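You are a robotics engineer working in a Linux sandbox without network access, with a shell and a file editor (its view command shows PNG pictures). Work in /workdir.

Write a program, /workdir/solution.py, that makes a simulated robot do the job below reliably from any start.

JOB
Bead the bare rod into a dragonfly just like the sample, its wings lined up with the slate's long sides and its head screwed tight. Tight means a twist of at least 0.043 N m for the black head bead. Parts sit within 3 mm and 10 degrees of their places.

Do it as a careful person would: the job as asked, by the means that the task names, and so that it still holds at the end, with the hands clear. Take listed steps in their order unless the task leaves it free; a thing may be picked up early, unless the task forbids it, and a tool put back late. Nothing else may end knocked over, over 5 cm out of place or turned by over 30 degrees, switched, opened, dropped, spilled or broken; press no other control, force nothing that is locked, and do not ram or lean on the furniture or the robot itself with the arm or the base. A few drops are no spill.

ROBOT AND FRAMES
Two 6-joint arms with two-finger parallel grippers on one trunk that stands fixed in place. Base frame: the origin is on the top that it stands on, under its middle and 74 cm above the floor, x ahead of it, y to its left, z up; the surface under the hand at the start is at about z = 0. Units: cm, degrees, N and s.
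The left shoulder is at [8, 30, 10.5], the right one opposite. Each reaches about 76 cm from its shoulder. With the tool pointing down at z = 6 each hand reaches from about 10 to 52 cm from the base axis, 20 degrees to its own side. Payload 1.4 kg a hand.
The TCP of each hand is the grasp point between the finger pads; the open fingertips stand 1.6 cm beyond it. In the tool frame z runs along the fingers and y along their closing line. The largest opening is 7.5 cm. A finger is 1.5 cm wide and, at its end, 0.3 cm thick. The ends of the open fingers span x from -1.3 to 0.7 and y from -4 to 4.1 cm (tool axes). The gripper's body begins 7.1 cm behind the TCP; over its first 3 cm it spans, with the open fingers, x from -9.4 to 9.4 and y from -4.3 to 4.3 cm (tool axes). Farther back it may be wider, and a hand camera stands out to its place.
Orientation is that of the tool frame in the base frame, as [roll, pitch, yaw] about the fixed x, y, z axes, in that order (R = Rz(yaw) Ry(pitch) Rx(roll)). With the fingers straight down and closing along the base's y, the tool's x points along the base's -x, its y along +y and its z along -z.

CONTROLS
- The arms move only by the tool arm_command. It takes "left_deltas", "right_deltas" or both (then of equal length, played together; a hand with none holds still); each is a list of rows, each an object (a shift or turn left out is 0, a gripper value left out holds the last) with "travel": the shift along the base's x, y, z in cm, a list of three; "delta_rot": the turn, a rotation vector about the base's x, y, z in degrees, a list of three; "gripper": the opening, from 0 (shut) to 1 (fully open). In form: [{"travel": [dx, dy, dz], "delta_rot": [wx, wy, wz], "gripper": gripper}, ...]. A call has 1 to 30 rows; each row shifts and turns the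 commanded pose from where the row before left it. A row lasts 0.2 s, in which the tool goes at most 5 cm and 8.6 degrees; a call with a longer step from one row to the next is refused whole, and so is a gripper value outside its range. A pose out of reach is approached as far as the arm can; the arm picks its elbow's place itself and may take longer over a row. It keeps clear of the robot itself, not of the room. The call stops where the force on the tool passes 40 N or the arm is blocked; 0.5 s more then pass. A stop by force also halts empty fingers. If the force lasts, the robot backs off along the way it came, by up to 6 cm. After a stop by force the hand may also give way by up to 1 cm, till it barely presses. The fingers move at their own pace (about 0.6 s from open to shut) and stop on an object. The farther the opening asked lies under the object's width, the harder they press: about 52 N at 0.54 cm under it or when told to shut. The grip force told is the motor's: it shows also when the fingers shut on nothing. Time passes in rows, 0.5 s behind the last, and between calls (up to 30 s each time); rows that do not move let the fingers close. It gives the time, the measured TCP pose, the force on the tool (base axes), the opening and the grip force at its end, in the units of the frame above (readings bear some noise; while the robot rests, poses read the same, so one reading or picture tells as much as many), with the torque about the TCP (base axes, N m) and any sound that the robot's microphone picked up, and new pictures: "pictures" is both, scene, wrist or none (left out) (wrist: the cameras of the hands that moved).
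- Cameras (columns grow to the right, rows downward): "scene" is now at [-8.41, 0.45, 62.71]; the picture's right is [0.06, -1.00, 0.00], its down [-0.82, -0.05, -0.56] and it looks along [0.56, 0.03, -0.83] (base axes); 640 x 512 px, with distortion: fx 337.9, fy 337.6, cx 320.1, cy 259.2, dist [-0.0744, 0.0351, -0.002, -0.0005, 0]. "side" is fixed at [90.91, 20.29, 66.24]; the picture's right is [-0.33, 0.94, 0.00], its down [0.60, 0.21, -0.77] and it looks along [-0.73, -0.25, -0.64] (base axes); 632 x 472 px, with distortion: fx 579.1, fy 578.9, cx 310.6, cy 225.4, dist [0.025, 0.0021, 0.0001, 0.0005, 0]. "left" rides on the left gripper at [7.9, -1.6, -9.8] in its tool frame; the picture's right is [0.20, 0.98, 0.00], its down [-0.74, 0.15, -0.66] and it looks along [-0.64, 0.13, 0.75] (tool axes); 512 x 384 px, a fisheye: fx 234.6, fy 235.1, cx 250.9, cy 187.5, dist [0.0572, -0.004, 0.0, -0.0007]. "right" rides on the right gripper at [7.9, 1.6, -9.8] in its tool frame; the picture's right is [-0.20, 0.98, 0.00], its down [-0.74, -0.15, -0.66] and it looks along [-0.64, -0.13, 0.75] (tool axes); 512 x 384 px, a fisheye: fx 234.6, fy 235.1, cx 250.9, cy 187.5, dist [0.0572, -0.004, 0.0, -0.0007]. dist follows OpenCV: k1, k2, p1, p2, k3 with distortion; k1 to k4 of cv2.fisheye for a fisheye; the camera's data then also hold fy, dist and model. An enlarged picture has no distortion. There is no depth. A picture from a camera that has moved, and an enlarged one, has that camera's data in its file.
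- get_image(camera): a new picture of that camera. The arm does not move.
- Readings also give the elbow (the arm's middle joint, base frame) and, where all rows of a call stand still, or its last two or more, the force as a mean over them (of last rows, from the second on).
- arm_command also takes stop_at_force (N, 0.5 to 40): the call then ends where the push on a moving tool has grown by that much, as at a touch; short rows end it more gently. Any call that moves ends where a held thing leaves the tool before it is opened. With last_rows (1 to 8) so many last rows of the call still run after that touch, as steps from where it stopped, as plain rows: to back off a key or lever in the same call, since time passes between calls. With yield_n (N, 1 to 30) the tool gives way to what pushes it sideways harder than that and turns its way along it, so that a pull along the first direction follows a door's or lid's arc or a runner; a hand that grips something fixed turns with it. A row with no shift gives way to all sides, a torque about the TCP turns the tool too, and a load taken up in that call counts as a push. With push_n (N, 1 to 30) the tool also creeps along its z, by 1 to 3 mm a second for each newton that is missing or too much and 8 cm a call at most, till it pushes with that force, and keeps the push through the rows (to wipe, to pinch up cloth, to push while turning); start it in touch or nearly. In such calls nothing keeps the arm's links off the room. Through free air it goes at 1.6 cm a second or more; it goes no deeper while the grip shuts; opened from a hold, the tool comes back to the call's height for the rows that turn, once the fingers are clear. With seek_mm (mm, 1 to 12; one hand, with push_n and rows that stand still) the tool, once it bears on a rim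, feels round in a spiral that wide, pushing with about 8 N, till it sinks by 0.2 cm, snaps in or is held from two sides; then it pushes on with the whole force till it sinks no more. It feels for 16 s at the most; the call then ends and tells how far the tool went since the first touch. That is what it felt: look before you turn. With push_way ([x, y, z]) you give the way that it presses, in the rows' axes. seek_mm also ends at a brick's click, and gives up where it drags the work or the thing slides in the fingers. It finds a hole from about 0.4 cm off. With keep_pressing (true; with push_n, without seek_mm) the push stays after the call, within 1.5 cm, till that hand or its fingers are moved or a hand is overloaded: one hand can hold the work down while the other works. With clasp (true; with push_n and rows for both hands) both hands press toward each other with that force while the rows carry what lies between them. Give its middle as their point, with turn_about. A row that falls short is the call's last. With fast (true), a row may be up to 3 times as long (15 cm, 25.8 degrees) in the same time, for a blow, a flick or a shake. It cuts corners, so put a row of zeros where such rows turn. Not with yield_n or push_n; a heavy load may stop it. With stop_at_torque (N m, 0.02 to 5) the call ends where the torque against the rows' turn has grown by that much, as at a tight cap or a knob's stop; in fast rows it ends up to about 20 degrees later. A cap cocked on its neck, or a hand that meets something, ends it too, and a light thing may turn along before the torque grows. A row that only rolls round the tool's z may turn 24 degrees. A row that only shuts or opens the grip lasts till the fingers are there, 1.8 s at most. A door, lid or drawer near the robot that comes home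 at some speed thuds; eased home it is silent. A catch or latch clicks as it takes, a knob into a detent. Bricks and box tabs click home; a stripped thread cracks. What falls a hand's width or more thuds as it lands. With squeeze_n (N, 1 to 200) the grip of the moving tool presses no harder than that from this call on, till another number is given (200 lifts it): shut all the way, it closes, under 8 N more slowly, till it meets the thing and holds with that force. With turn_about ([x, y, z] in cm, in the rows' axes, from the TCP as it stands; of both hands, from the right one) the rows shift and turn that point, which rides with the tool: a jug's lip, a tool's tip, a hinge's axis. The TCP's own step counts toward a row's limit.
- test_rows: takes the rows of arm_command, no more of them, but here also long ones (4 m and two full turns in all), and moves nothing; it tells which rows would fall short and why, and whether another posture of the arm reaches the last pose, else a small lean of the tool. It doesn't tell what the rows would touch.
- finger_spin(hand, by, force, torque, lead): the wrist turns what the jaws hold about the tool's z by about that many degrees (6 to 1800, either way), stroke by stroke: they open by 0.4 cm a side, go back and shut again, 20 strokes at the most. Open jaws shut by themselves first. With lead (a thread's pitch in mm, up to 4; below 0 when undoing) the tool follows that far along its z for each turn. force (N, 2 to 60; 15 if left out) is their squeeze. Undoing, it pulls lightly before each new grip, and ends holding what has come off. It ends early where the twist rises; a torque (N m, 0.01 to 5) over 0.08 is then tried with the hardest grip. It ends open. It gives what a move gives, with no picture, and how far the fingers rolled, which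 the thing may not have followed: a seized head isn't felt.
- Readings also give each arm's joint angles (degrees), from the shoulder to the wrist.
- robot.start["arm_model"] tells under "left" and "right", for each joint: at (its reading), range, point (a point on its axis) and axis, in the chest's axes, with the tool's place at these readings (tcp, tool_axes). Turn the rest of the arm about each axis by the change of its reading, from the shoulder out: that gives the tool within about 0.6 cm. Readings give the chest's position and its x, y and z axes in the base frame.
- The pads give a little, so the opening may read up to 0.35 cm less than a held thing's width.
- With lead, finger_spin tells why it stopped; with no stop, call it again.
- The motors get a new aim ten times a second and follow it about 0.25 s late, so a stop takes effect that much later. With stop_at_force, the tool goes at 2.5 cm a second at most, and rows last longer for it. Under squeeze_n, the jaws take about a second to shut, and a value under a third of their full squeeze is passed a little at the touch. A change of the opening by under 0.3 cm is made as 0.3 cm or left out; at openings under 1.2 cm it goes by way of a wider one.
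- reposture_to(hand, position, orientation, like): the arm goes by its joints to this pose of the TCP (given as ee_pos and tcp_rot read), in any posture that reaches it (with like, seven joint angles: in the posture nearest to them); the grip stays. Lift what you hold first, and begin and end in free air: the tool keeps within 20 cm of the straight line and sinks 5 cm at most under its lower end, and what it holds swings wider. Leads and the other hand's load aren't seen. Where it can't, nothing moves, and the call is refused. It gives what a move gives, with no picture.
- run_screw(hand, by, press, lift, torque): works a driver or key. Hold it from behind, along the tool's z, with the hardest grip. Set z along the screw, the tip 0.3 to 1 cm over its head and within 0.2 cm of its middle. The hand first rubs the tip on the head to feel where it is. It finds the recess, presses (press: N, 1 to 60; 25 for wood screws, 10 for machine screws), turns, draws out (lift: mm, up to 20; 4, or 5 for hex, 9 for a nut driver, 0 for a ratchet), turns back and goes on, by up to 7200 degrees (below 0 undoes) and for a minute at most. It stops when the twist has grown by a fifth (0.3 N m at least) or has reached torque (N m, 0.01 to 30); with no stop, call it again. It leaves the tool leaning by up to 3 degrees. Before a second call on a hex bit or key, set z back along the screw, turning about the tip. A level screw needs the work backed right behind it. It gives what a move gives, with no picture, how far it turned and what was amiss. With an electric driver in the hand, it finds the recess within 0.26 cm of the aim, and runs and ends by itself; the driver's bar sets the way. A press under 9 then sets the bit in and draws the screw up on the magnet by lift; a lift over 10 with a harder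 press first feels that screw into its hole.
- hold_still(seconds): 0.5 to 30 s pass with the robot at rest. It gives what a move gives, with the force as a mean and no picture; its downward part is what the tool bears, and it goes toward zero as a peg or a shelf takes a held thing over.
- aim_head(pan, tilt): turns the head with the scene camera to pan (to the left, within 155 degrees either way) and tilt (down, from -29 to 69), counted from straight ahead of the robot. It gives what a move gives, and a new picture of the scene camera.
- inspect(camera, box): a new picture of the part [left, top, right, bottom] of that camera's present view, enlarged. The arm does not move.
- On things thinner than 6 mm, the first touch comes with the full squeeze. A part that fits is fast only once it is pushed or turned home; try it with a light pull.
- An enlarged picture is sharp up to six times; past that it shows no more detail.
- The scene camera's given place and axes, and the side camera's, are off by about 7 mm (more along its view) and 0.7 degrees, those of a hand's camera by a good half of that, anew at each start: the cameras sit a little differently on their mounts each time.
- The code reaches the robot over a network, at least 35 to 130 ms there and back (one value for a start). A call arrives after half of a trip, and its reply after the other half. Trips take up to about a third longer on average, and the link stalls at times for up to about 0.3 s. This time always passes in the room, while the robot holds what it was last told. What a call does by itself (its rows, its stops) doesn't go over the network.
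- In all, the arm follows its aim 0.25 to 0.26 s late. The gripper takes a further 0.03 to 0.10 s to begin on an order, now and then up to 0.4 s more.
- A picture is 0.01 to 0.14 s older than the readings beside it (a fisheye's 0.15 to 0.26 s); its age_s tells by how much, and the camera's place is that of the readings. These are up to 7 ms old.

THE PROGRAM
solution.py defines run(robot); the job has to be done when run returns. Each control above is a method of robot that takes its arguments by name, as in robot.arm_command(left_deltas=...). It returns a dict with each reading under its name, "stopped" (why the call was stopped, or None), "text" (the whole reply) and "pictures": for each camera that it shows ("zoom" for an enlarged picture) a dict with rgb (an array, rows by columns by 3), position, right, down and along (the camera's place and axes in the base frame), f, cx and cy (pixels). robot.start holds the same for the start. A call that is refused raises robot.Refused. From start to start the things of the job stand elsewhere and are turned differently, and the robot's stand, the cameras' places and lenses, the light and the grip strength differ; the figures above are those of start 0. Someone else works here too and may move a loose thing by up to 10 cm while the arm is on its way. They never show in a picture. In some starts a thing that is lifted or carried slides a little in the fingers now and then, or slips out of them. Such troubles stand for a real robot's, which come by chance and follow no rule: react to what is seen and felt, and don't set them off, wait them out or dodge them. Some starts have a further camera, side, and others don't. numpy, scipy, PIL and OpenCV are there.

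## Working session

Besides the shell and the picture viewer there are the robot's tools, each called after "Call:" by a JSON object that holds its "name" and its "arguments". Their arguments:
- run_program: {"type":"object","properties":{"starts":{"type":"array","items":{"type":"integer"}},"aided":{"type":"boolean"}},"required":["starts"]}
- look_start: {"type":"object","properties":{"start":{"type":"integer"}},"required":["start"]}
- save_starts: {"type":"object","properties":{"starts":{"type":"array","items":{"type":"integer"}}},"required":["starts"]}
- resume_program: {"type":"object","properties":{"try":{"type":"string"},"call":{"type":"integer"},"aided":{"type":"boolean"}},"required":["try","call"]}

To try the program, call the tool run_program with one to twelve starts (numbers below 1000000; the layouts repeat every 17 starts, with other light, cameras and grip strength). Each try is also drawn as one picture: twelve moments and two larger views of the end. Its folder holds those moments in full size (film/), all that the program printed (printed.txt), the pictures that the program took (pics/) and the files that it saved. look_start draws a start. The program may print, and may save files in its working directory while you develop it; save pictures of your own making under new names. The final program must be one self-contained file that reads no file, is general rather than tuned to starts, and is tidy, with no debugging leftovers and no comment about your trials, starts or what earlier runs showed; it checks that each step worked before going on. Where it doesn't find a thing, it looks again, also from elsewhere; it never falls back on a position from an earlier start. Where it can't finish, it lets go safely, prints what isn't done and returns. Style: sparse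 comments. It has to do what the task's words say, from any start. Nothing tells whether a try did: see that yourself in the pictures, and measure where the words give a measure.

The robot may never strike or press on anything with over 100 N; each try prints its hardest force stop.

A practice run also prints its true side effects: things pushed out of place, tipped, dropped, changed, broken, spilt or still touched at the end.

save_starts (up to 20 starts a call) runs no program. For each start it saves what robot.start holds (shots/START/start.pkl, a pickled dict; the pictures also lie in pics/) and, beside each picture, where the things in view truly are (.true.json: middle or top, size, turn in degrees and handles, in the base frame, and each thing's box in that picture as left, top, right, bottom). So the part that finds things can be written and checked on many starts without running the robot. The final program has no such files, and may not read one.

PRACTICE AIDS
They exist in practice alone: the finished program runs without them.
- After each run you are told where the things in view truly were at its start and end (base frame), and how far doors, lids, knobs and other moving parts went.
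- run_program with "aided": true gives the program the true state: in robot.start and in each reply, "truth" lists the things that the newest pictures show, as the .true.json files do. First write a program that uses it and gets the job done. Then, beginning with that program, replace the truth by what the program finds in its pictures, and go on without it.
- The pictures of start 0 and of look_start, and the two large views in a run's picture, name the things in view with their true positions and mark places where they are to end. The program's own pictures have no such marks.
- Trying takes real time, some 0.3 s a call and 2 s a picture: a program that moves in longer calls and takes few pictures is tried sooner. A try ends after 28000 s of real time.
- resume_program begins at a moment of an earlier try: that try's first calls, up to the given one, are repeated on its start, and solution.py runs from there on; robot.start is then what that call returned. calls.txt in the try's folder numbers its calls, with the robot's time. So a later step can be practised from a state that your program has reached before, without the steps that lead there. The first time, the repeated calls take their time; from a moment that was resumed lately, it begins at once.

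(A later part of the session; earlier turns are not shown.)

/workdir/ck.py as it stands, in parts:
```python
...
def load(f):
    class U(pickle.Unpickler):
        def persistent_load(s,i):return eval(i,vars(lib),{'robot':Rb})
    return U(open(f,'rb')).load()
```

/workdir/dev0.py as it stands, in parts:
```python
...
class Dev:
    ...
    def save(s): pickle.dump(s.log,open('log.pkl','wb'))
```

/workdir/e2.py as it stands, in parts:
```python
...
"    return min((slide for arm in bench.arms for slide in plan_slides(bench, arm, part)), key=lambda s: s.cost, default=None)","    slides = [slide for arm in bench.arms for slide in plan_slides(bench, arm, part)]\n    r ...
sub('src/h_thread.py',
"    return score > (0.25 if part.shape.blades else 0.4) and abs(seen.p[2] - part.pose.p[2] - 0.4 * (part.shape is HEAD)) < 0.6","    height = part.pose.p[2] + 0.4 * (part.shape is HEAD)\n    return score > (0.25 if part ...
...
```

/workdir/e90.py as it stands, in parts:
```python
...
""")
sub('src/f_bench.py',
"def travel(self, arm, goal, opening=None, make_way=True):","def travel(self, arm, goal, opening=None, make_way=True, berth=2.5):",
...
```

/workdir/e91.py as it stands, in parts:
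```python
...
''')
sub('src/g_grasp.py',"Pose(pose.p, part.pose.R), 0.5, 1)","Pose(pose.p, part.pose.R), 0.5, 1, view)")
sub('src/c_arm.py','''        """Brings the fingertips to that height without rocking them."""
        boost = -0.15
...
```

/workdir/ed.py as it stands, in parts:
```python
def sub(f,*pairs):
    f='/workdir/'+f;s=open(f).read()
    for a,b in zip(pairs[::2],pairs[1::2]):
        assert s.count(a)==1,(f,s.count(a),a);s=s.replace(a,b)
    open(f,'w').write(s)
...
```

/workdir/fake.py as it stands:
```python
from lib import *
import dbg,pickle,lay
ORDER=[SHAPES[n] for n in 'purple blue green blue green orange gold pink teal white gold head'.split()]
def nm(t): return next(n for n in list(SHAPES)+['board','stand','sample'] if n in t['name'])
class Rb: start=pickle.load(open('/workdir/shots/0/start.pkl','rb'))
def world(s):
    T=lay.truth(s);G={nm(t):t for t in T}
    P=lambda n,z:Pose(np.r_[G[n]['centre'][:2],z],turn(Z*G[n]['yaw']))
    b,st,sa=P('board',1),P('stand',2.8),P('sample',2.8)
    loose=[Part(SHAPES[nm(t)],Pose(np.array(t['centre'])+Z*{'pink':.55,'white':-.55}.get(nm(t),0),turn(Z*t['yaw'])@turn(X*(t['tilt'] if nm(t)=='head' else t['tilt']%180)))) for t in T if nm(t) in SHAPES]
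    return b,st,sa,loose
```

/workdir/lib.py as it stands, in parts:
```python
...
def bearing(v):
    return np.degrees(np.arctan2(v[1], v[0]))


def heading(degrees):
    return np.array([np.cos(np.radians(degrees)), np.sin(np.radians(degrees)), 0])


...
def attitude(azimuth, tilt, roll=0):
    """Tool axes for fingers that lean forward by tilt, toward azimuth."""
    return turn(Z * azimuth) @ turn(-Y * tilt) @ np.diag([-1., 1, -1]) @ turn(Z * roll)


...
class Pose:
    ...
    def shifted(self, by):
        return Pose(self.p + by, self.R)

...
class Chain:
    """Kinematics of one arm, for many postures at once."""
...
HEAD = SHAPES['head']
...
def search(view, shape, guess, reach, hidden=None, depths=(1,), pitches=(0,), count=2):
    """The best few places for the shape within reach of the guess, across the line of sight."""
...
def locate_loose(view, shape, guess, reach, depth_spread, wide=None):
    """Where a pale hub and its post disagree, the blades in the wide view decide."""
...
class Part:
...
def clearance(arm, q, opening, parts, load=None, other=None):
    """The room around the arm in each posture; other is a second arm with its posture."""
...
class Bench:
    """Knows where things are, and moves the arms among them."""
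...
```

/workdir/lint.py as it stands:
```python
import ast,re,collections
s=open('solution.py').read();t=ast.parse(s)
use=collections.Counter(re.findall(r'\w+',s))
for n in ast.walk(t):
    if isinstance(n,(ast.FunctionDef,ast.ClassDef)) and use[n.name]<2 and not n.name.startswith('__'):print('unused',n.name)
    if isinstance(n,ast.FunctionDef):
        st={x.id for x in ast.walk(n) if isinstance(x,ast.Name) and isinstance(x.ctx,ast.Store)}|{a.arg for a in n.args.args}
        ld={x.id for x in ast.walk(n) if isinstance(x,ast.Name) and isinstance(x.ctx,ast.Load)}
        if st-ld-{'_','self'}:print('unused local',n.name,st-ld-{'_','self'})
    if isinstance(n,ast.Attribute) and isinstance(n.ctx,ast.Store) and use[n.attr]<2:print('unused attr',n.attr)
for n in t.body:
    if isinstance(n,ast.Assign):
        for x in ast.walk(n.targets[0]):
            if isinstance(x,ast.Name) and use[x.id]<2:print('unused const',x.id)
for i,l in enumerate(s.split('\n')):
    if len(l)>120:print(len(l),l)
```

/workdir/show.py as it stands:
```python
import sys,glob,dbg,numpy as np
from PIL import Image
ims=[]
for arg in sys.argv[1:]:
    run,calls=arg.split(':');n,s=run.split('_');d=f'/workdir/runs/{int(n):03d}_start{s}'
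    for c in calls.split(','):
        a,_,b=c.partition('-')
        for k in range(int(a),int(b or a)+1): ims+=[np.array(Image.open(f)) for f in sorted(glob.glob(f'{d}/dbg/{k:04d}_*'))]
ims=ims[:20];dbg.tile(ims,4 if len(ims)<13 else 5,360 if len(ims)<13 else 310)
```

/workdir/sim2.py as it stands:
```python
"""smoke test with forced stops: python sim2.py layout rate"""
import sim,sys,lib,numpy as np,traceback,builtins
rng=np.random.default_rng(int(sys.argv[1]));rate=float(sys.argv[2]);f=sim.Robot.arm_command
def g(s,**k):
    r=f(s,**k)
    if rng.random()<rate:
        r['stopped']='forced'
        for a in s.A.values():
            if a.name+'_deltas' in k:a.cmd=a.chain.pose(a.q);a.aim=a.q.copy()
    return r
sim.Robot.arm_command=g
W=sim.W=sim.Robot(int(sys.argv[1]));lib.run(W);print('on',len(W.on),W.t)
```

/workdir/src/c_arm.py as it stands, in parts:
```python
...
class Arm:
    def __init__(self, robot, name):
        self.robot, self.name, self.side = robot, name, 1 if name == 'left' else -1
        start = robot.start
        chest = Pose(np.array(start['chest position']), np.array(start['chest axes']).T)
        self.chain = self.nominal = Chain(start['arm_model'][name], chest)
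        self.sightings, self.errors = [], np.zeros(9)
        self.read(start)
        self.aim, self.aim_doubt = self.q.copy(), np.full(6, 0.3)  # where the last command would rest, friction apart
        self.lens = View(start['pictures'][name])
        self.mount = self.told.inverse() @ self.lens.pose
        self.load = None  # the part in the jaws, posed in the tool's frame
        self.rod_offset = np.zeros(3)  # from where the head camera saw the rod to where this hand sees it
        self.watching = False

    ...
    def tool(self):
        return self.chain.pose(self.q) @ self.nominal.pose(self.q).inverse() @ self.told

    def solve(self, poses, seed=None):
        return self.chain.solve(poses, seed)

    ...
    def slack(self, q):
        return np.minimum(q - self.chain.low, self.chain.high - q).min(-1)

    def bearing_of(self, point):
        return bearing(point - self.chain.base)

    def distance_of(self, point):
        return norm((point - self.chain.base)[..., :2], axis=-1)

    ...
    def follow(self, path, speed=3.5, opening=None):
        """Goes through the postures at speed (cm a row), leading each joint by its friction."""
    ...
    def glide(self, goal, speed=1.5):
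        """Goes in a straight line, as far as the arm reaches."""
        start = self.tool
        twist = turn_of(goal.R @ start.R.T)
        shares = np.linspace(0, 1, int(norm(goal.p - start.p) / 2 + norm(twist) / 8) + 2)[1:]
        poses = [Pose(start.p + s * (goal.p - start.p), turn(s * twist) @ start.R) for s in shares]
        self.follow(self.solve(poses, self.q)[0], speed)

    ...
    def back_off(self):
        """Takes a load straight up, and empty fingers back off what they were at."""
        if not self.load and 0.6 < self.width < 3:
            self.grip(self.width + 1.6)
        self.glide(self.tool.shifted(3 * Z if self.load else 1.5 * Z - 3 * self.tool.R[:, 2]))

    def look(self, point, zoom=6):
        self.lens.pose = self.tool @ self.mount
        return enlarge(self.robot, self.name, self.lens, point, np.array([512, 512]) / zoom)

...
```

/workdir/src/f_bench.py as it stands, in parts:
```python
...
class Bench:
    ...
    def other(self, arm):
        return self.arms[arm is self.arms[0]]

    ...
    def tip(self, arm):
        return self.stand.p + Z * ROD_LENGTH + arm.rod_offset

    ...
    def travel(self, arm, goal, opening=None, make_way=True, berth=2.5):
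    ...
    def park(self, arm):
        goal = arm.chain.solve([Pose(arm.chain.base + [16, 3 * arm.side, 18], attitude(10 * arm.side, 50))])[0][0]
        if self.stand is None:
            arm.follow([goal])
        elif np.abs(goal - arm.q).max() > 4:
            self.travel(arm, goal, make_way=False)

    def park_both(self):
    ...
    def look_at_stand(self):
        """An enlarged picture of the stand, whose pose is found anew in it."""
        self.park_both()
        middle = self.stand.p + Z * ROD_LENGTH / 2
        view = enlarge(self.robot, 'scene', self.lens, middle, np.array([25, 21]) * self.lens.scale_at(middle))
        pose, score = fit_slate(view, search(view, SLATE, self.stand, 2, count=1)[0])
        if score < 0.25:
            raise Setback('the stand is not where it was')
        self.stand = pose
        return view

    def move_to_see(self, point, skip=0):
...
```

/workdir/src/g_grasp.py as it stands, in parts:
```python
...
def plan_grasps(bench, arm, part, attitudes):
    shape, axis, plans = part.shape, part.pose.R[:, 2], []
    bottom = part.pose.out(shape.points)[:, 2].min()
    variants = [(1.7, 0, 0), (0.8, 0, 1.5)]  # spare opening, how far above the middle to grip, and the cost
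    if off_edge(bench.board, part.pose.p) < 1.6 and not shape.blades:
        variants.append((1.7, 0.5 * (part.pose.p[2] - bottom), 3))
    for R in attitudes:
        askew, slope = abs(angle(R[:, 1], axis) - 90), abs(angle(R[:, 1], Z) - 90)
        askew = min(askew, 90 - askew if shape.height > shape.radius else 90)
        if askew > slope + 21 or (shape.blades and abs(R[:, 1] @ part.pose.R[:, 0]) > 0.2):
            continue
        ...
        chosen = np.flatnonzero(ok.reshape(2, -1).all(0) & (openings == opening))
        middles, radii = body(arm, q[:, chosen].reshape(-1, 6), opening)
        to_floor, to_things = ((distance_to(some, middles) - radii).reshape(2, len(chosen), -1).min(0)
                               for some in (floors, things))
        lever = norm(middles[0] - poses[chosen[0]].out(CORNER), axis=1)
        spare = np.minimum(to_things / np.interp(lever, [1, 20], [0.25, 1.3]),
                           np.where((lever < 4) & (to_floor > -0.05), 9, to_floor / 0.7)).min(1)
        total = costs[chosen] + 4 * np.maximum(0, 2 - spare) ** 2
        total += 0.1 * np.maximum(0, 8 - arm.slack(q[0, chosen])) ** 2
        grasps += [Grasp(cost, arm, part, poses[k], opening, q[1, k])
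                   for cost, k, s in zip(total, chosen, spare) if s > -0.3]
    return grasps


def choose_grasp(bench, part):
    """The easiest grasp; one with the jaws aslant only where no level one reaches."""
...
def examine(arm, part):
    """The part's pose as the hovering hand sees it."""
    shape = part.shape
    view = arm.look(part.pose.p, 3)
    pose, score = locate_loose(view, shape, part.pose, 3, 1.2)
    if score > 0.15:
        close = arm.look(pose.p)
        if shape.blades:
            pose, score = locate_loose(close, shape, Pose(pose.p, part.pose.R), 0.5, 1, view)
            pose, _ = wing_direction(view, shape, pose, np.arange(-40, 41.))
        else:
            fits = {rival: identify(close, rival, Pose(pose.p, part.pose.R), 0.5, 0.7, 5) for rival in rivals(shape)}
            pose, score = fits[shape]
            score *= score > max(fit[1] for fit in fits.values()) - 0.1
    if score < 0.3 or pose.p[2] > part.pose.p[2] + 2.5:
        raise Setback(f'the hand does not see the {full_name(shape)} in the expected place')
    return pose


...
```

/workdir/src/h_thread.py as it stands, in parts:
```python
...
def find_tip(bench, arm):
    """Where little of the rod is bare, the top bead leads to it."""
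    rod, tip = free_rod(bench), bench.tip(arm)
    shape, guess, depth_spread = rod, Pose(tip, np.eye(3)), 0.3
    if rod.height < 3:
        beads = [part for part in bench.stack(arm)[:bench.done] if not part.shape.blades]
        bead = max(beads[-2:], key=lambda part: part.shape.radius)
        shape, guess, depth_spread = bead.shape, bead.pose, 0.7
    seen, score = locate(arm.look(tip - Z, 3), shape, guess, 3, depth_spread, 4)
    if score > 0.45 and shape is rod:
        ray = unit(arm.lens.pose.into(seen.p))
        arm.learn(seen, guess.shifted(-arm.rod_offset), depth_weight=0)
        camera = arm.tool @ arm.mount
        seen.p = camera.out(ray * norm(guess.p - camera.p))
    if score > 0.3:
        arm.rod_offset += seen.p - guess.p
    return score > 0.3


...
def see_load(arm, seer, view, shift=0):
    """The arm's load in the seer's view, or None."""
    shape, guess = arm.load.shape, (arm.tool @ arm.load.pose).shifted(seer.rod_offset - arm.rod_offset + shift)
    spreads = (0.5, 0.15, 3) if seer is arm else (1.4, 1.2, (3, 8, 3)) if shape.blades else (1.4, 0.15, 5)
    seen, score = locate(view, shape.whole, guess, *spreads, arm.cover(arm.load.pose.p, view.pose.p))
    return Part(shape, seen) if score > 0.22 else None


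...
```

View /workdir/v/m.png

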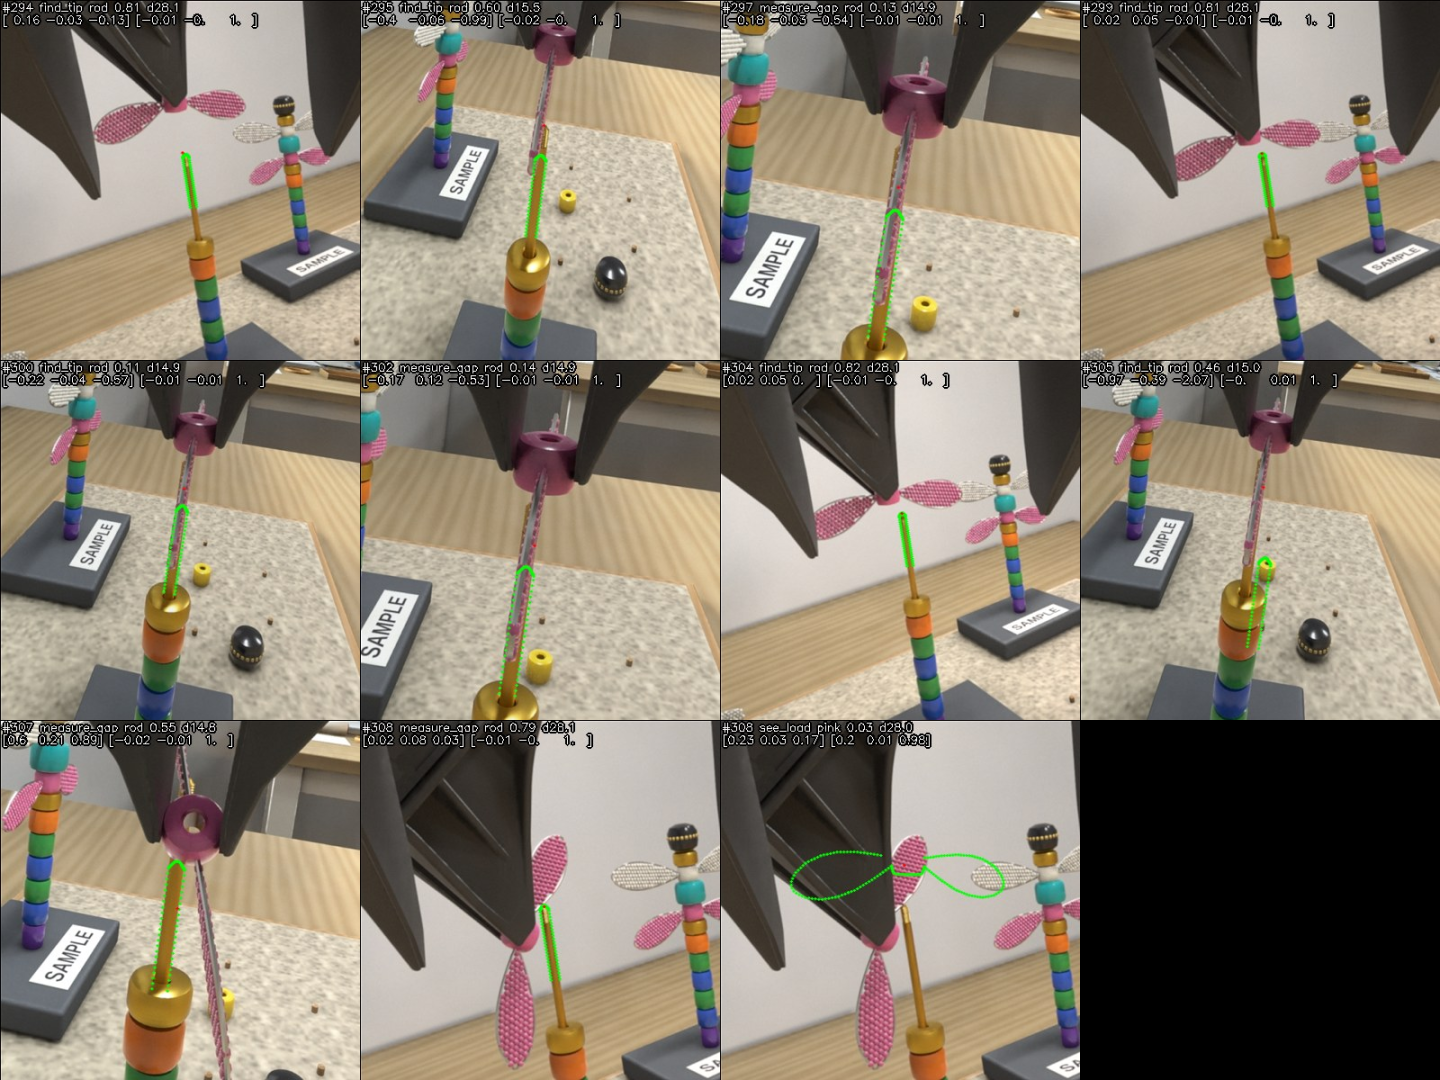

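```bash
cd /workdir && cat > t70.py <<'E'
from fake import *
import glob,re,ast
np.set_printoptions(linewidth=250,suppress=True,precision=1)
B=Bench(Rb);L,R=B.arms
for f in sorted(glob.glob('runs/*/log.txt')):
    for l in open(f):
        if ' REACH ' in l and 'body' in l:
            m=re.search(r"\] (\[\[.*?\]\])",l)
            if not m:continue
            q=np.array(ast.literal_eval(m[1]))[:,Chain.USED]
            a=0 if 'left' in l.split()[2] else 1
            print(f[5:17],q[a],clearance(B.arms[a],q[a],4,[]))
rows=[]
for f in sorted(glob.glob('runs/03[0-7]*/moves.txt')):
    for l in open(f):
        m=re.match(r'(\S+) (.) (\S+) q \[(.*?)\]',l)
        if m:rows.append((f[5:17],m[1],m[2],m[3],np.array(m[4].split(),float)))
for s,arm in zip('lr',B.arms):
    rr=[r for r in rows if r[2]==s];c=clearance(arm,np.array([r[4] for r in rr]),4,[])
    print(s,np.percentile(c,[0,.5,1,2,5,10]))
    seen=set()
    for k in np.argsort(c)[:150]:
        if rr[k][0] not in seen and len(seen)<8:seen.add(rr[k][0]);print(rr[k],c[k].round(1))
print('park',clearance(L,np.array([-12.4,-51.7,115.2,66.3,88.1,-1.4]),4,[]))
E
python t70.py; python show.py 37_152:27,85-87,109-110,394 37_138:28,418 37_122:330 37_134:214; grep -n "held up\|STOP\|stop" runs/037_start152/log.txt | cut -c1-200 | head -5
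```

```text
028_start45/ [  0.6 -49.1 136.3  53.5  77.2 -14.8] [0.]
028_start45/ [  0.9 -50.5 136.7  52.6  77.6 -14.1] [-0.1]
028_start45/ [ -1.4 -47.8 137.   52.9  73.4 -19.9] [-0.1]
028_start45/ [ -6.1 -60.3 133.8  60.7  95.7   2.4] [1.2]
030_start16/ [  3.8 -59.  134.9  64.2 115.4  18.6] [0.6]
037_start147 [  9.6 -44.5 142.2  40.9  72.7 -21.2] [0.3]
037_start147 [  8.8 -39.9 146.1  33.7  76.  -16.6] [0.6]
037_start147 [  8.8 -40.  146.1  34.4  75.6 -17.4] [0.4]
037_start147 [  8.8 -40.1 146.1  34.5  75.6 -17.4] [0.4]
037_start147 [  8.8 -40.1 146.1  34.5  75.6 -17.4] [0.4]
037_start147 [  8.8 -40.1 146.1  34.5  75.6 -17.4] [0.4]
037_start147 [  8.8 -40.1 146.1  34.5  75.6 -17.4] [0.4]
037_start147 [  8.8 -40.1 146.1  34.5  75.6 -17.4] [0.4]
l [0.3 2.6 4.7 5.2 5.2 5.2]
('037_start147', '756#421', 'l', 'travel/follow/_play', array([  9.6, -44.5, 142.2,  40.9,  72.7, -21.2])) 0.3
('037_start150', '684#353', 'l', 'glide/follow/_play', array([ 75.3, -30.4, 151.9,  64.4, 140.7, 102.4])) 2.3
('037_start145', '433#264', 'l', '_sink/sink/_play', array([ 21.7, -17.2, 139.7,  46.2,  93.4,  17.1])) 2.5
('033_start51/', '658#392', 'l', 'glide/follow/_play', array([ 13.8, -29.2, 154.1,  16.6,  87. ,   4.1])) 3.7
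('033_start64/', '386#220', 'l', 'glide/follow/_play', array([  8. , -33.1, 154.2,  16.7,  97.4,  11.7])) 4.6
('033_start55/', '436#279', 'l', 'travel/follow/_play', array([ 16.5, -29.5, 146.9,  19.3,  90.2,  -1.3])) 4.8
('037_start152', '922#539', 'l', 'thread/settle/_play', array([ 39.2,   6.5,  83.3,  53.3, 102.1,  19.7])) 5.2
('030_start33/', '24#20', 'l', 'travel/follow/_play', array([ 47.3, -18.7, 106.1,  58.4, 105.4,  21.6])) 5.2
r [0.6 5.1 5.2 5.2 5.2 5.2]
('030_start16/', '130#77', 'r', 'travel/follow/_play', array([  3.8, -59. , 134.9,  64.2, 115.4,  18.6])) 0.6
('030_start33/', '73#39', 'r', 'travel/follow/_play', array([-14.8, -55.7, 126.9,  59.4,  94.4,   0.2])) 3.7
('030_start2/m', '178#91', 'r', 'travel/follow/_play', array([-16.6, -58.7, 125.9,  61. ,  91.6,  -3.9])) 4.0
('033_start53/', '1926#901', 'r', 'travel/follow/_play', array([-19.4, -55.6, 124.8,  62.3,  84.4,  -8.4])) 4.4
('033_start51/', '1212#608', 'r', 'travel/follow/_play', array([-12.1, -56.2, 124.6,  61.1,  90. ,  -1.4])) 4.6
('030_start19/', '189#95', 'r', 'travel/follow/_play', array([-49.3, -47.7, 122.3,  69. ,  57.9, -29.8])) 4.7
('030_start36/', '127#65', 'r', 'travel/follow/_play', array([-47.8, -47.5, 122.1,  69. ,  58.7, -29.2])) 4.8
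('033_start67/', '1481#735', 'r', 'travel/follow/_play', array([-13.1, -56.6, 124.2,  64.1,  88.8,  -0.5])) 4.8
park [5.2]
114:416#260 STOP stopped in row 9 (left hand): the force on the tool passed its limit at 40 N (the readings are from after the stop); the [([77.0, -14.9, 0.0, 144.8, 11.0, 95.2, 9.4], [4.92, 34.68, 35
115:416#260 close_in L blue [14.55  3.45  1.33]z[0. 0. 1.]x-3 [-0.18  0.5   1.24]z[ 0.2  -0.54 -0.82]x110 !! the left arm was held up: stopped in row 9 (left hand): the force on the tool passed its li
116:416#260 add_part  !! the left arm was held up: stopped in row 9 (left hand): the force on the tool passed its limit at 40 N (the readings are from after the stop); the commanded pose is now the me
123:478#292 STOP stopped in row 3 (left hand): the force on the tool passed its limit at 40 N (the readings are from after the stop); the [([75.6, -8.8, 0.0, 141.1, 6.7, 93.0, 6.8], [5.49, 32.01, 36.6
124:478#292 close_in L blue [14.87  2.79  0.78]z[0. 0. 1.]x-1 [-0.15  0.51  1.24]z[ 0.17 -0.55 -0.82]x107 !! the left arm was held up: stopped in row 3 (left hand): the force on the tool passed its li
```

View /workdir/v/m.png

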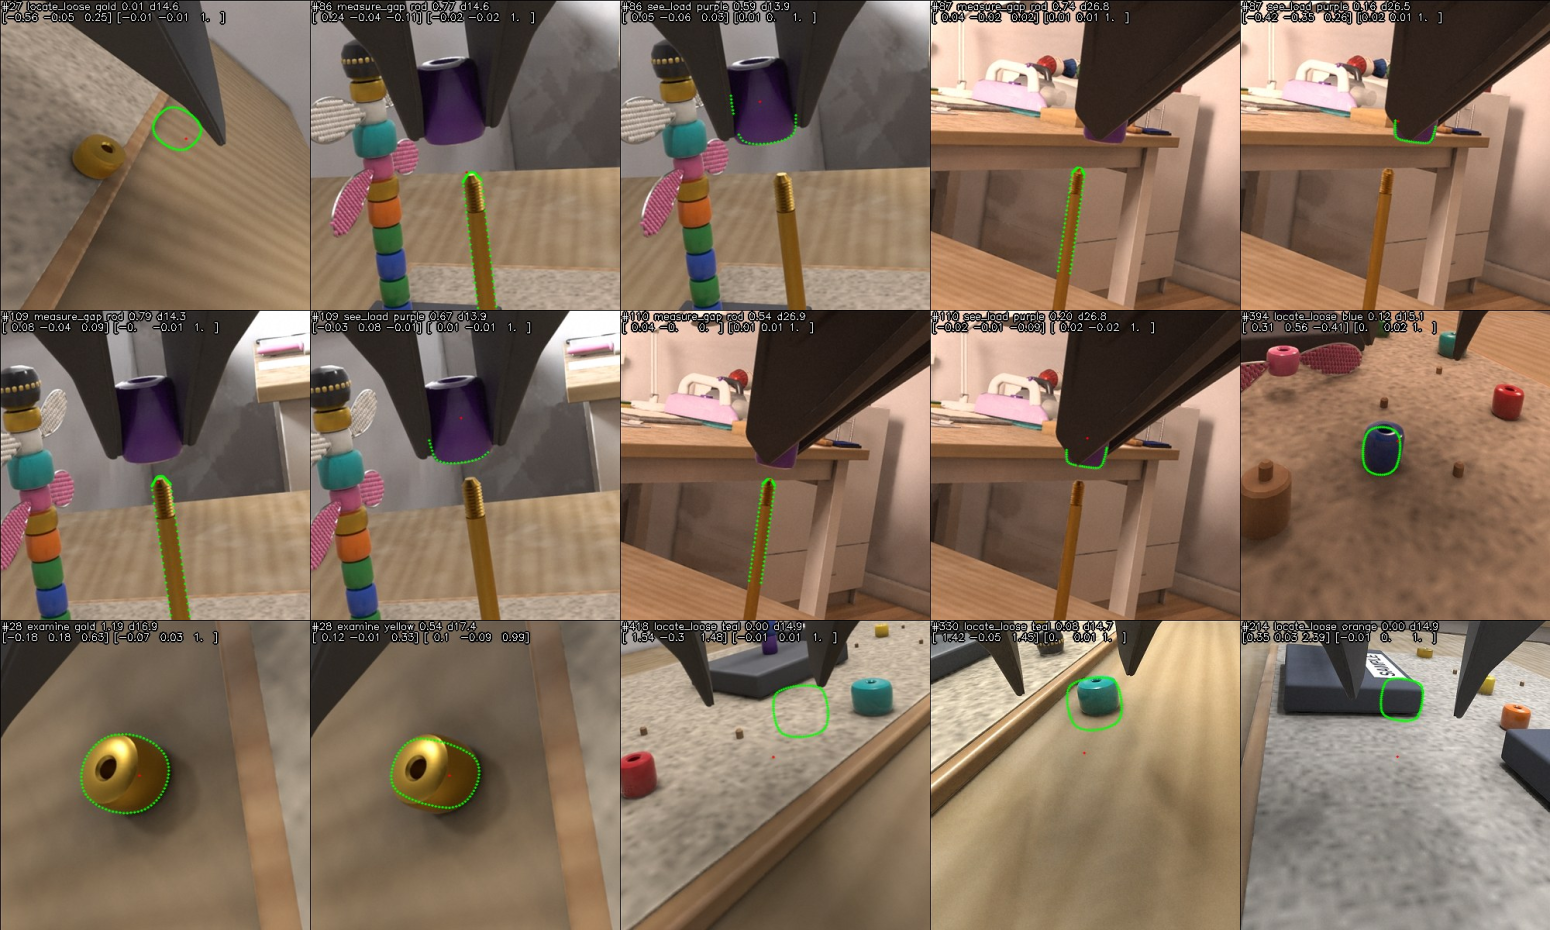

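```bash
cd /workdir && cp -r src src_bak_2010 && cat > e71.py <<'E'
from ed import *
sub('src/c_arm.py',"        self.sightings, self.errors = [], np.zeros(9)\n",
"        self.rest = self.solve([Pose(self.chain.base + [16, 3 * self.side, 18], attitude(10 * self.side, 50))])[0][0]\n        self.sightings, self.errors = [], np.zeros(9)\n",
"        self.glide(self.tool.shifted(3 * Z if self.load else 1.5 * Z - 3 * self.tool.R[:, 2]))\n",
"""        way = 3 * Z if self.load else 1.5 * Z - 3 * self.tool.R[:, 2]
        if clearance(self, self.q, self.width, [])[0] < 3:  # the shoulder is right behind the hand
            way = 3 * Z + 4 * heading(self.bearing_of(self.tool.p))
        self.glide(self.tool.shifted(way))
""")
sub('src/f_bench.py',"""        goal = arm.chain.solve([Pose(arm.chain.base + [16, 3 * arm.side, 18], attitude(10 * arm.side, 50))])[0][0]
        if self.stand is None:
            arm.follow([goal])
        elif np.abs(goal - arm.q).max() > 4:
            self.travel(arm, goal, make_way=False)
""","""        if self.stand is None:
            arm.follow([arm.rest])
        elif np.abs(arm.rest - arm.q).max() > 5:
            self.travel(arm, arm.rest, make_way=False)
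""")
sub('src/g_grasp.py',"        total += 0.1 * np.maximum(0, 8 - arm.slack(q[0, chosen])) ** 2\n",
"""        total += 0.1 * np.maximum(0, 8 - arm.slack(q[0, chosen])) ** 2
        to_robot = clearance(arm, q[:, chosen].reshape(-1, 6), opening, [], None, (other, other.rest))
        total += 2 * np.maximum(0, 4.5 - to_robot.reshape(2, -1).min(0)) ** 2
""",
"    shape, axis, plans = part.shape, part.pose.R[:, 2], []\n","    shape, axis, other, plans = part.shape, part.pose.R[:, 2], bench.other(arm), []\n",
"""    shape = part.shape
    view = arm.look(part.pose.p, 3)
    pose, score = locate_loose(view, shape, part.pose, 3, 1.2)
""","""    shape, doubt = part.shape, np.interp(arm.distance_of(part.pose.p), [60, 68], [3, 4.5])
    view = arm.look(part.pose.p, 3)
    pose, score = locate_loose(view, shape, part.pose, doubt, 0.4 * doubt)
""","pose.p[2] > part.pose.p[2] + 2.5:","pose.p[2] > part.pose.p[2] + 0.85 * doubt:")
sub('src/h_thread.py','''    """Where little of the rod is bare, the top bead leads to it."""''','''    """Where little of the rod is bare, or held wings may hide it, the top bead leads to it."""''',
"    if rod.height < 3:\n","    if rod.height < 3 or (bench.done and arm.load and arm.load.shape.blades):\n",
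"    return Part(shape, seen) if score > 0.22 else None","    return Part(shape, seen) if score > (0.22 if shape.blades or shape is HEAD else 0.15) else None",
"""        if score < 0.25:
            return None
        shift =""","""        if score < 0.25:
            if not (seer is arm and load.shape.blades and find_tip(bench, arm)):
                return None
            tip.p = bench.tip(arm)
        shift =""")
E
PYTHONPATH=. python e71.py && python build.py && python lint.py
cat > t71.py <<'E'
from fake import *
import pickle,glob
np.set_printoptions(linewidth=250,suppress=True,precision=2)
B=Bench(Rb);L,R=B.arms
for a,q in ((L,[8.8,-40.1,146.1,34.5,75.6,-17.4]),(L,[0.6,-49.1,136.3,53.5,77.2,-14.8]),(R,[-6.1,-60.3,133.8,60.7,95.7,2.4]),(L,[75.3,-30.4,151.9,64.4,140.7,102.4])):
    q=np.array(q);t=a.chain.pose(q);w=3*Z+4*heading(a.bearing_of(t.p))
    print(clearance(a,a.solve([t.shifted(s*w) for s in (0,.2,.5,1)],q)[0],4,[]))
for lay,name,p in ((11,'gold',(20.4,22.8,.7)),(15,'pink',None),(14,'pink',None),(9,'pink',None),(9,'white',None),(9,'gold',None),(14,'white',None),(15,'white',None),(16,'blue',(14.55,3.45,.8))):
    B.board,B.stand,B.sample,B.parts=world(lay);B.order=ORDER
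    for part in B.parts:
        if part.shape.name==name:
            if p:part.pose=Pose(np.array(p),np.eye(3))
            g=choose_grasp(B,part)
            print(lay,name,part.pose.p,g and (round(g.cost,1),g.arm.name,round(bearing(g.pose.R[:,1])-90),round(np.degrees(np.arctan2(-g.pose.R[2,0],-g.pose.R[2,2]))),g.hover.round(),clearance(g.arm,g.hover,4,[],None,(B.other(g.arm),B.other(g.arm).rest))))
            if p:break
E
(python t71.py > t71.out 2>&1 &) ; python sim.py 15 2>&1 | tail -4 | cut -c1-200; cat t71.out; grep -n "#25[4-9] \|#26[0-2] \|#28[6-9] \|#29[0-3] " runs/037_start152/moves.txt | cut -c1-190; sed -n 108,135p runs/037_start152/log.txt | cut -c1-200; cat show.py
```

```text
The dragonfly is finished.
layout 15 on 12 picks 14 sim 670 cpu 41 [] l67 r67 r67 l67 r68 l68 r68 l62 l68 r62 l68 r58
[0.39 1.23 2.55 4.85]
[0.04 0.9  2.25 4.59]
[1.16 1.68 2.62 4.46]
[2.3  3.03 4.2  5.2 ]
11 gold [20.4 22.8  0.7] (np.float64(1.8), 'right', 90, 40, array([ 72.,  33.,  84.,  25.,  79., -14.]), array([5.2]))
15 pink [18.8  21.3   1.75] (np.float64(11.3), 'left', 1, -10, array([ 23.,  -3., 123.,  68.,  86.,  24.]), array([5.2]))
14 pink [18.   21.4   2.25] (np.float64(9.4), 'right', 31, 40, array([ 84.,  36.,  73.,  44., 121.,  45.]), array([5.2]))
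9 pink [23.5  23.    1.75] (np.float64(11.6), 'left', 9, 22, array([ 26., -24., 137.,  49., 102.,  33.]), array([5.2]))
9 white [20.5  16.    2.95] (np.float64(5.6), 'right', 0, 40, array([ 82.,  40.,  64.,  69., 130.,  80.]), array([5.2]))
9 gold [21.4 18.8  1.5] (np.float64(1.2), 'left', -80, 40, array([ 15., -31., 144.,  47.,  55., -58.]), array([4.6]))
9 gold [25.6 -9.4  0.5] (np.float64(1.4), 'right', 90, 40, array([ 33., -11., 135.,  31.,  57., -50.]), array([5.2]))
14 white [20.5  16.    2.95] (np.float64(5.6), 'right', 0, 40, array([ 82.,  40.,  64.,  69., 130.,  80.]), array([5.2]))
15 white [20.5  16.    2.95] (np.float64(5.6), 'right', 0, 40, array([ 82.,  40.,  64.,  69., 130.,  80.]), array([5.2]))
16 blue [14.55  3.45  0.8 ] None
93:400#254 r glide/follow/_play q [ 50.8  33.4  40.5  71.3 109.6  25.2] q-aim [-0.2 -0.7  0.  -0.5 -0.1 -0. ] c [40.34  6.23 21.82] w 2.83 f [-5. -6. -5.] dm [-0.02  0.01 -0.04]
94:410#256 l travel/follow/_play q [ 74.2 -19.1 137.1  24.9  92.7   4.3] q-aim [ 0.1 -0.5 -0.6  0.5  0.4 -0.3] c [14.96  3.13  5.13] w 3.25 f [0. 1. 1.] dm [-0.    0.06 -0.  ]
95:413#259 l glide/follow/_play q [ 77.1 -15.3 144.4  12.1  95.3   9.5] q-aim [ 0.1  0.7 -0.1  0.3  0.  -0.3] c [14.58  3.51  1.76] w 3.25 f [ 0. -2. -1.] dm [0.04 0.   0.01]
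96:416#260 l close_in/settle/_play q [ 77.  -14.9 144.8  11.   95.2   9.4] q-aim [0. 0. 0. 0. 0. 0.] c [14.6   3.38  1.56] w 3.25 f [0. 1. 0.] dm [0.01 0.01 0.03]
97:418#261 l glide/follow/_play q [ 77.9 -23.9 141.   23.5  95.6  10.4] q-aim [ 0.2 -0.4  0.4 -0.3 -0.   0.4] c [13.87  5.02  5.53] w 3.25 f [ 1.  1. -1.] dm [ 0.01 -0.01  0.04]
98:422#262 r travel/follow/_play q [-10.9 -51.1 114.4  67.8  90.4   2.2] q-aim [-0.5 -0.6 -0.7 -0.1 -0.6  0.3] c [ 22.72 -33.07  23.5 ] w 2.83 f [-0.  2. -0.] dm [-0.01  0.02  0.05]
106:470#287 l close_in/settle/_play q [ 75.8 -11.7 143.6   6.8  93.2   7.1] q-aim [-0.2  0.1 -0.6 -0.7 -0.  -0. ] c [15.07  2.08  1.59] w 3.25 f [-0.  1.  4.] dm [-0.03  0.04 -0.03]
107:474#288 l close_in/settle/_play q [ 75.7 -12.2 144.    7.1  93.1   7. ] q-aim [-0.3 -0.4 -0.2 -0.4 -0.1 -0.1] c [15.03  2.33  1.59] w 3.25 f [-1.  2.  6.] dm [-0.03  0.    0.02]
108:476#290 l _sink/sink/_play q [ 75.7 -10.8 142.9   7.   93.    7. ] q-aim [ 0.  -0.8 -1.1 -0.1 -0.1  0. ] c [15.09  1.84  1.55] w 3.25 f [-0.  4.  9.] dm [-0.05 -0.01  0.02]
109:477#291 l _sink/sink/_play q [ 75.6  -9.6 142.    6.6  92.9   6.9] q-aim [-0.1 -0.9 -0.9 -0.4 -0.1 -0.1] c [15.27  1.34  1.54] w 3.25 f [-1.  4. 11.] dm [-0.01  0.    0.  ]
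110:478#292 l _sink/sink/_play q [ 75.6  -8.8 141.1   6.7  93.    6.8] q-aim [0. 0. 0. 0. 0. 0.] c [15.44  0.95  1.66] w 3.25 f [-0. -2.  1.] dm [ 0.04 -0.01  0.03]
111:481#293 l glide/follow/_play q [ 75.4 -18.5 138.9  18.4  93.    6.8] q-aim [-0.5 -0.8  0.9 -0.1 -0.2 -0.2] c [15.02  3.09  5.42] w 3.25 f [-0.  1.  0.] dm [-0.02  0.01 -0.  ]
400#255 shows_threaded  L -> True TRUE slate [39.9, 6.1, 9.5] y-3.0 t0 | purple [39.9, 6.2, 3.6] y-53.0 t0 | pink [30.7, 9.2, 2.2] y104.0 t0 | white [23.5, 17.5, 3.5] y-3.0 t0
400#255 SAVED 1
400#255 add_part  -> None None
400#255 choose_grasp  blue[24.48  7.86  1.6 ]z[0. 0. 1.]x0s1.32 -> G(0.8 l blue az-52 t35 sl0 w3.2) 
400#255 choose_grasp  blue[14.68  3.62  1.61]z[0. 0. 1.]x-0s1.27 -> G(1.5 l blue az-70 t35 sl0 w3.2) 
410#258 examine L blue[14.68  3.62  1.61]z[0. 0. 1.]x-0s1.27 -> [14.13  1.91  1.04]z[-0.04 -0.03  1.  ]x-0 TRUE blue [23.8, 7.7, 1.7] y54.0 t0 | blue [14.1, 3.4, 1.7] y146.0 t0
416#260 STOP stopped in row 9 (left hand): the force on the tool passed its limit at 40 N (the readings are from after the stop); the [([77.0, -14.9, 0.0, 144.8, 11.0, 95.2, 9.4], [4.92, 34.68, 35.99]
416#260 close_in L blue [14.55  3.45  1.33]z[0. 0. 1.]x-3 [-0.18  0.5   1.24]z[ 0.2  -0.54 -0.82]x110 !! the left arm was held up: stopped in row 9 (left hand): the force on the tool passed its limit 
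416#260 add_part  !! the left arm was held up: stopped in row 9 (left hand): the force on the tool passed its limit at 40 N (the readings are from after the stop); the commanded pose is now the measur
430#276 survey [40.56  7.19  1.  ]z[0. 0. 1.]x-3 [40.37  6.18  2.8 ]z[0. 0. 1.]x-3 ['pu', 'bl', 'gr', 'bl', 'gr', 'or', 'go', 'pi', 'te', 'wh', 'go', 'he'] pink[31.2  9.3  2.9]t0s1.5 gold[48.9  9.1  1
430#276 choose_grasp  blue[24.47  7.89  1.61]z[0. 0. 1.]x-0s1.33 -> G(0.8 l blue az-49 t35 sl0 w3.2) 
430#276 choose_grasp  blue[14.67  3.65  1.61]z[0. 0. 1.]x0s1.27 -> G(1.5 l blue az-73 t35 sl0 w3.2) 
445#279 examine L blue[14.67  3.65  1.61]z[0. 0. 1.]x0s1.27 -> [14.94  2.32  0.68]z[-0.05 -0.03  1.  ]x-0 TRUE blue [23.8, 7.7, 1.7] y54.0 t0 | blue [14.1, 3.4, 1.7] y146.0 t0
476#290 sink l 1.11 b-0.15 got 0.04 r29 sink_to
477#291 sink l 1.06 b0.00 got 0.01 r30 sink_to
478#292 STOP stopped in row 3 (left hand): the force on the tool passed its limit at 40 N (the readings are from after the stop); the [([75.6, -8.8, 0.0, 141.1, 6.7, 93.0, 6.8], [5.49, 32.01, 36.6], [
478#292 close_in L blue [14.87  2.79  0.78]z[0. 0. 1.]x-1 [-0.15  0.51  1.24]z[ 0.17 -0.55 -0.82]x107 !! the left arm was held up: stopped in row 3 (left hand): the force on the tool passed its limit 
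478#292 add_part  !! the left arm was held up: stopped in row 3 (left hand): the force on the tool passed its limit at 40 N (the readings are from after the stop); the commanded pose is now the measur
489#307 survey [40.55  7.2   1.  ]z[0. 0. 1.]x-3 [40.37  6.19  2.8 ]z[0. 0. 1.]x-3 ['pu', 'bl', 'gr', 'bl', 'gr', 'or', 'go', 'pi', 'te', 'wh', 'go', 'he'] pink[31.2  9.3  2.9]t0s1.5 gold[48.9  9.1  1
489#307 choose_grasp  blue[24.47  7.89  1.61]z[0. 0. 1.]x0s1.32 -> G(0.8 l blue az-38 t35 sl0 w3.2) 
489#307 choose_grasp  blue[14.67  3.65  1.62]z[0. 0. 1.]x0s1.29 -> G(1.7 r blue az89 t44 sl0 w3.2) 
506#310 examine R blue[14.67  3.65  1.62]z[0. 0. 1.]x0s1.29 -> [14.43  3.9   1.73]z[ 0.02 -0.05  1.  ]x-1 TRUE blue [23.8, 7.6, 1.7] y54.0 t0 | blue [14.1, 3.3, 1.7] y146.0 t0
515#315 sink r 0.85 b-0.15 got 0.92 r35 sink_to
515#316 close_in R blue [14.49  3.77  1.7 ]z[-0.  0.  1.]x-1 [-0.01 -0.71  1.16]z[ 0.01  0.69 -0.72]x-91 -> [14.58  4.03  1.62]z[-0.  0.  1.]x-1 corner [14.55  4.04  1.13] miss [ 0.06  0.37 -0.09] err
522#320 look_at_load R -> None blue[ 0.38 -0.04  1.24]z[-0.69 -0.   -0.72]x-90s1.00 w1.38
532#323 look_at_load R -> None blue[ 0.43 -0.03  1.16]z[-0.69 -0.   -0.72]x-90s1.00 w1.38
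532#324 find_tip  L -> True [0.06 0.03 0.24]
532#325 find_tip  R -> True [ 0.04 -0.11  0.03]
import sys,glob,dbg,numpy as np
from PIL import Image
ims=[]
for arg in sys.argv[1:]:
    run,calls=arg.split(':');n,s=run.split('_');d=f'/workdir/runs/{int(n):03d}_start{s}'
    for c in calls.split(','):
        a,_,b=c.partition('-')
        for k in range(int(a),int(b or a)+1): ims+=[np.array(Image.open(f)) for f in sorted(glob.glob(f'{d}/dbg/{k:04d}_*'))]
ims=ims[:20];dbg.tile(ims,4 if len(ims)<13 else 5,360 if len(ims)<13 else 310)
```

```bash
cd /workdir && (python sim2.py 4 0.02 > sim2.out 2>&1 &); ls t*.py | tail -12; grep -l "raw{" t*.py *.py | sort -u | head; cat dbg.py | head -40; python - <<'E'
from PIL import Image
import glob
f=sorted(glob.glob('runs/037_start152/film/*'));print([x.split('/')[-1] for x in f])
a=Image.open('start0/pics/000_side.png').convert('RGB').resize((1100,820));a.save('v/m.png')
E
```

```text
t58.py
t59.py
t6.py
t60.py
t61.py
t62.py
t63.py
t7.py
t70.py
t71.py
t8.py
t9.py
fits.py
t22.py
t59.py
t63.py
import json,numpy as np,cv2
from PIL import Image
np.set_printoptions(precision=2,suppress=True,linewidth=170)
def load(f):
    d=json.load(open(f.replace('.png','.json')));d=d.get('camera',d) if isinstance(d.get('camera'),dict) else d;d['rgb']=np.array(Image.open(f).convert('RGB'));return d
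def tile(ims,cols=4,size=400,out='/workdir/v/m.png'):
    rows=(len(ims)+cols-1)//cols;W=np.zeros((rows*size,cols*size,3),np.uint8)
    for i,im in enumerate(ims):
        s=size/max(im.shape[:2]);im=cv2.resize(im,(int(im.shape[1]*s),int(im.shape[0]*s)),interpolation=cv2.INTER_AREA if s<1 else cv2.INTER_CUBIC)
        W[i//cols*size:i//cols*size+im.shape[0],i%cols*size:i%cols*size+im.shape[1]]=im
    Image.fromarray(W).save(out)
def draw(view,pts,text='',crop=None,flip=False,size=400):
    im=(view.rgb*255).astype(np.uint8);pts=[np.atleast_2d(p) for p in pts]
    if crop:
        c=np.vstack(pts);m=(c.max(0)+c.min(0))/2;half=max(np.ptp(c,axis=0).max()/2*crop,20)
    else: m=view.size/2;half=view.size.max()/2
    s=size/2/half*(-1 if flip else 1);M=np.float32([[s,0,size/2-s*m[0]],[0,s,size/2-s*m[1]]])
    im=cv2.warpAffine(im,M,(size,size),flags=cv2.INTER_CUBIC)
    for P,col in zip(pts,[(0,255,0),(255,0,0),(0,255,255),(255,0,255),(255,255,0)]*20):
        for p in P: cv2.circle(im,tuple(int(v) for v in np.clip(((p-m)*s+size/2)*16,-1e6,1e6)),16,col,-1,cv2.LINE_AA,4)
    for i,l in enumerate(text.split('\n')):
        cv2.putText(im,l,(2,12+14*i),0,.42,(0,0,0),3);cv2.putText(im,l,(2,12+14*i),0,.42,(255,255,255))
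    return im
['00_0s.png', '01_68s.png', '02_119s.png', '03_175s.png', '04_218s.png', '05_289s.png', '06_342s.png', '07_477s.png', '08_575s.png', '09_796s.png', '10_932s.png', '11_1080s.png']
```

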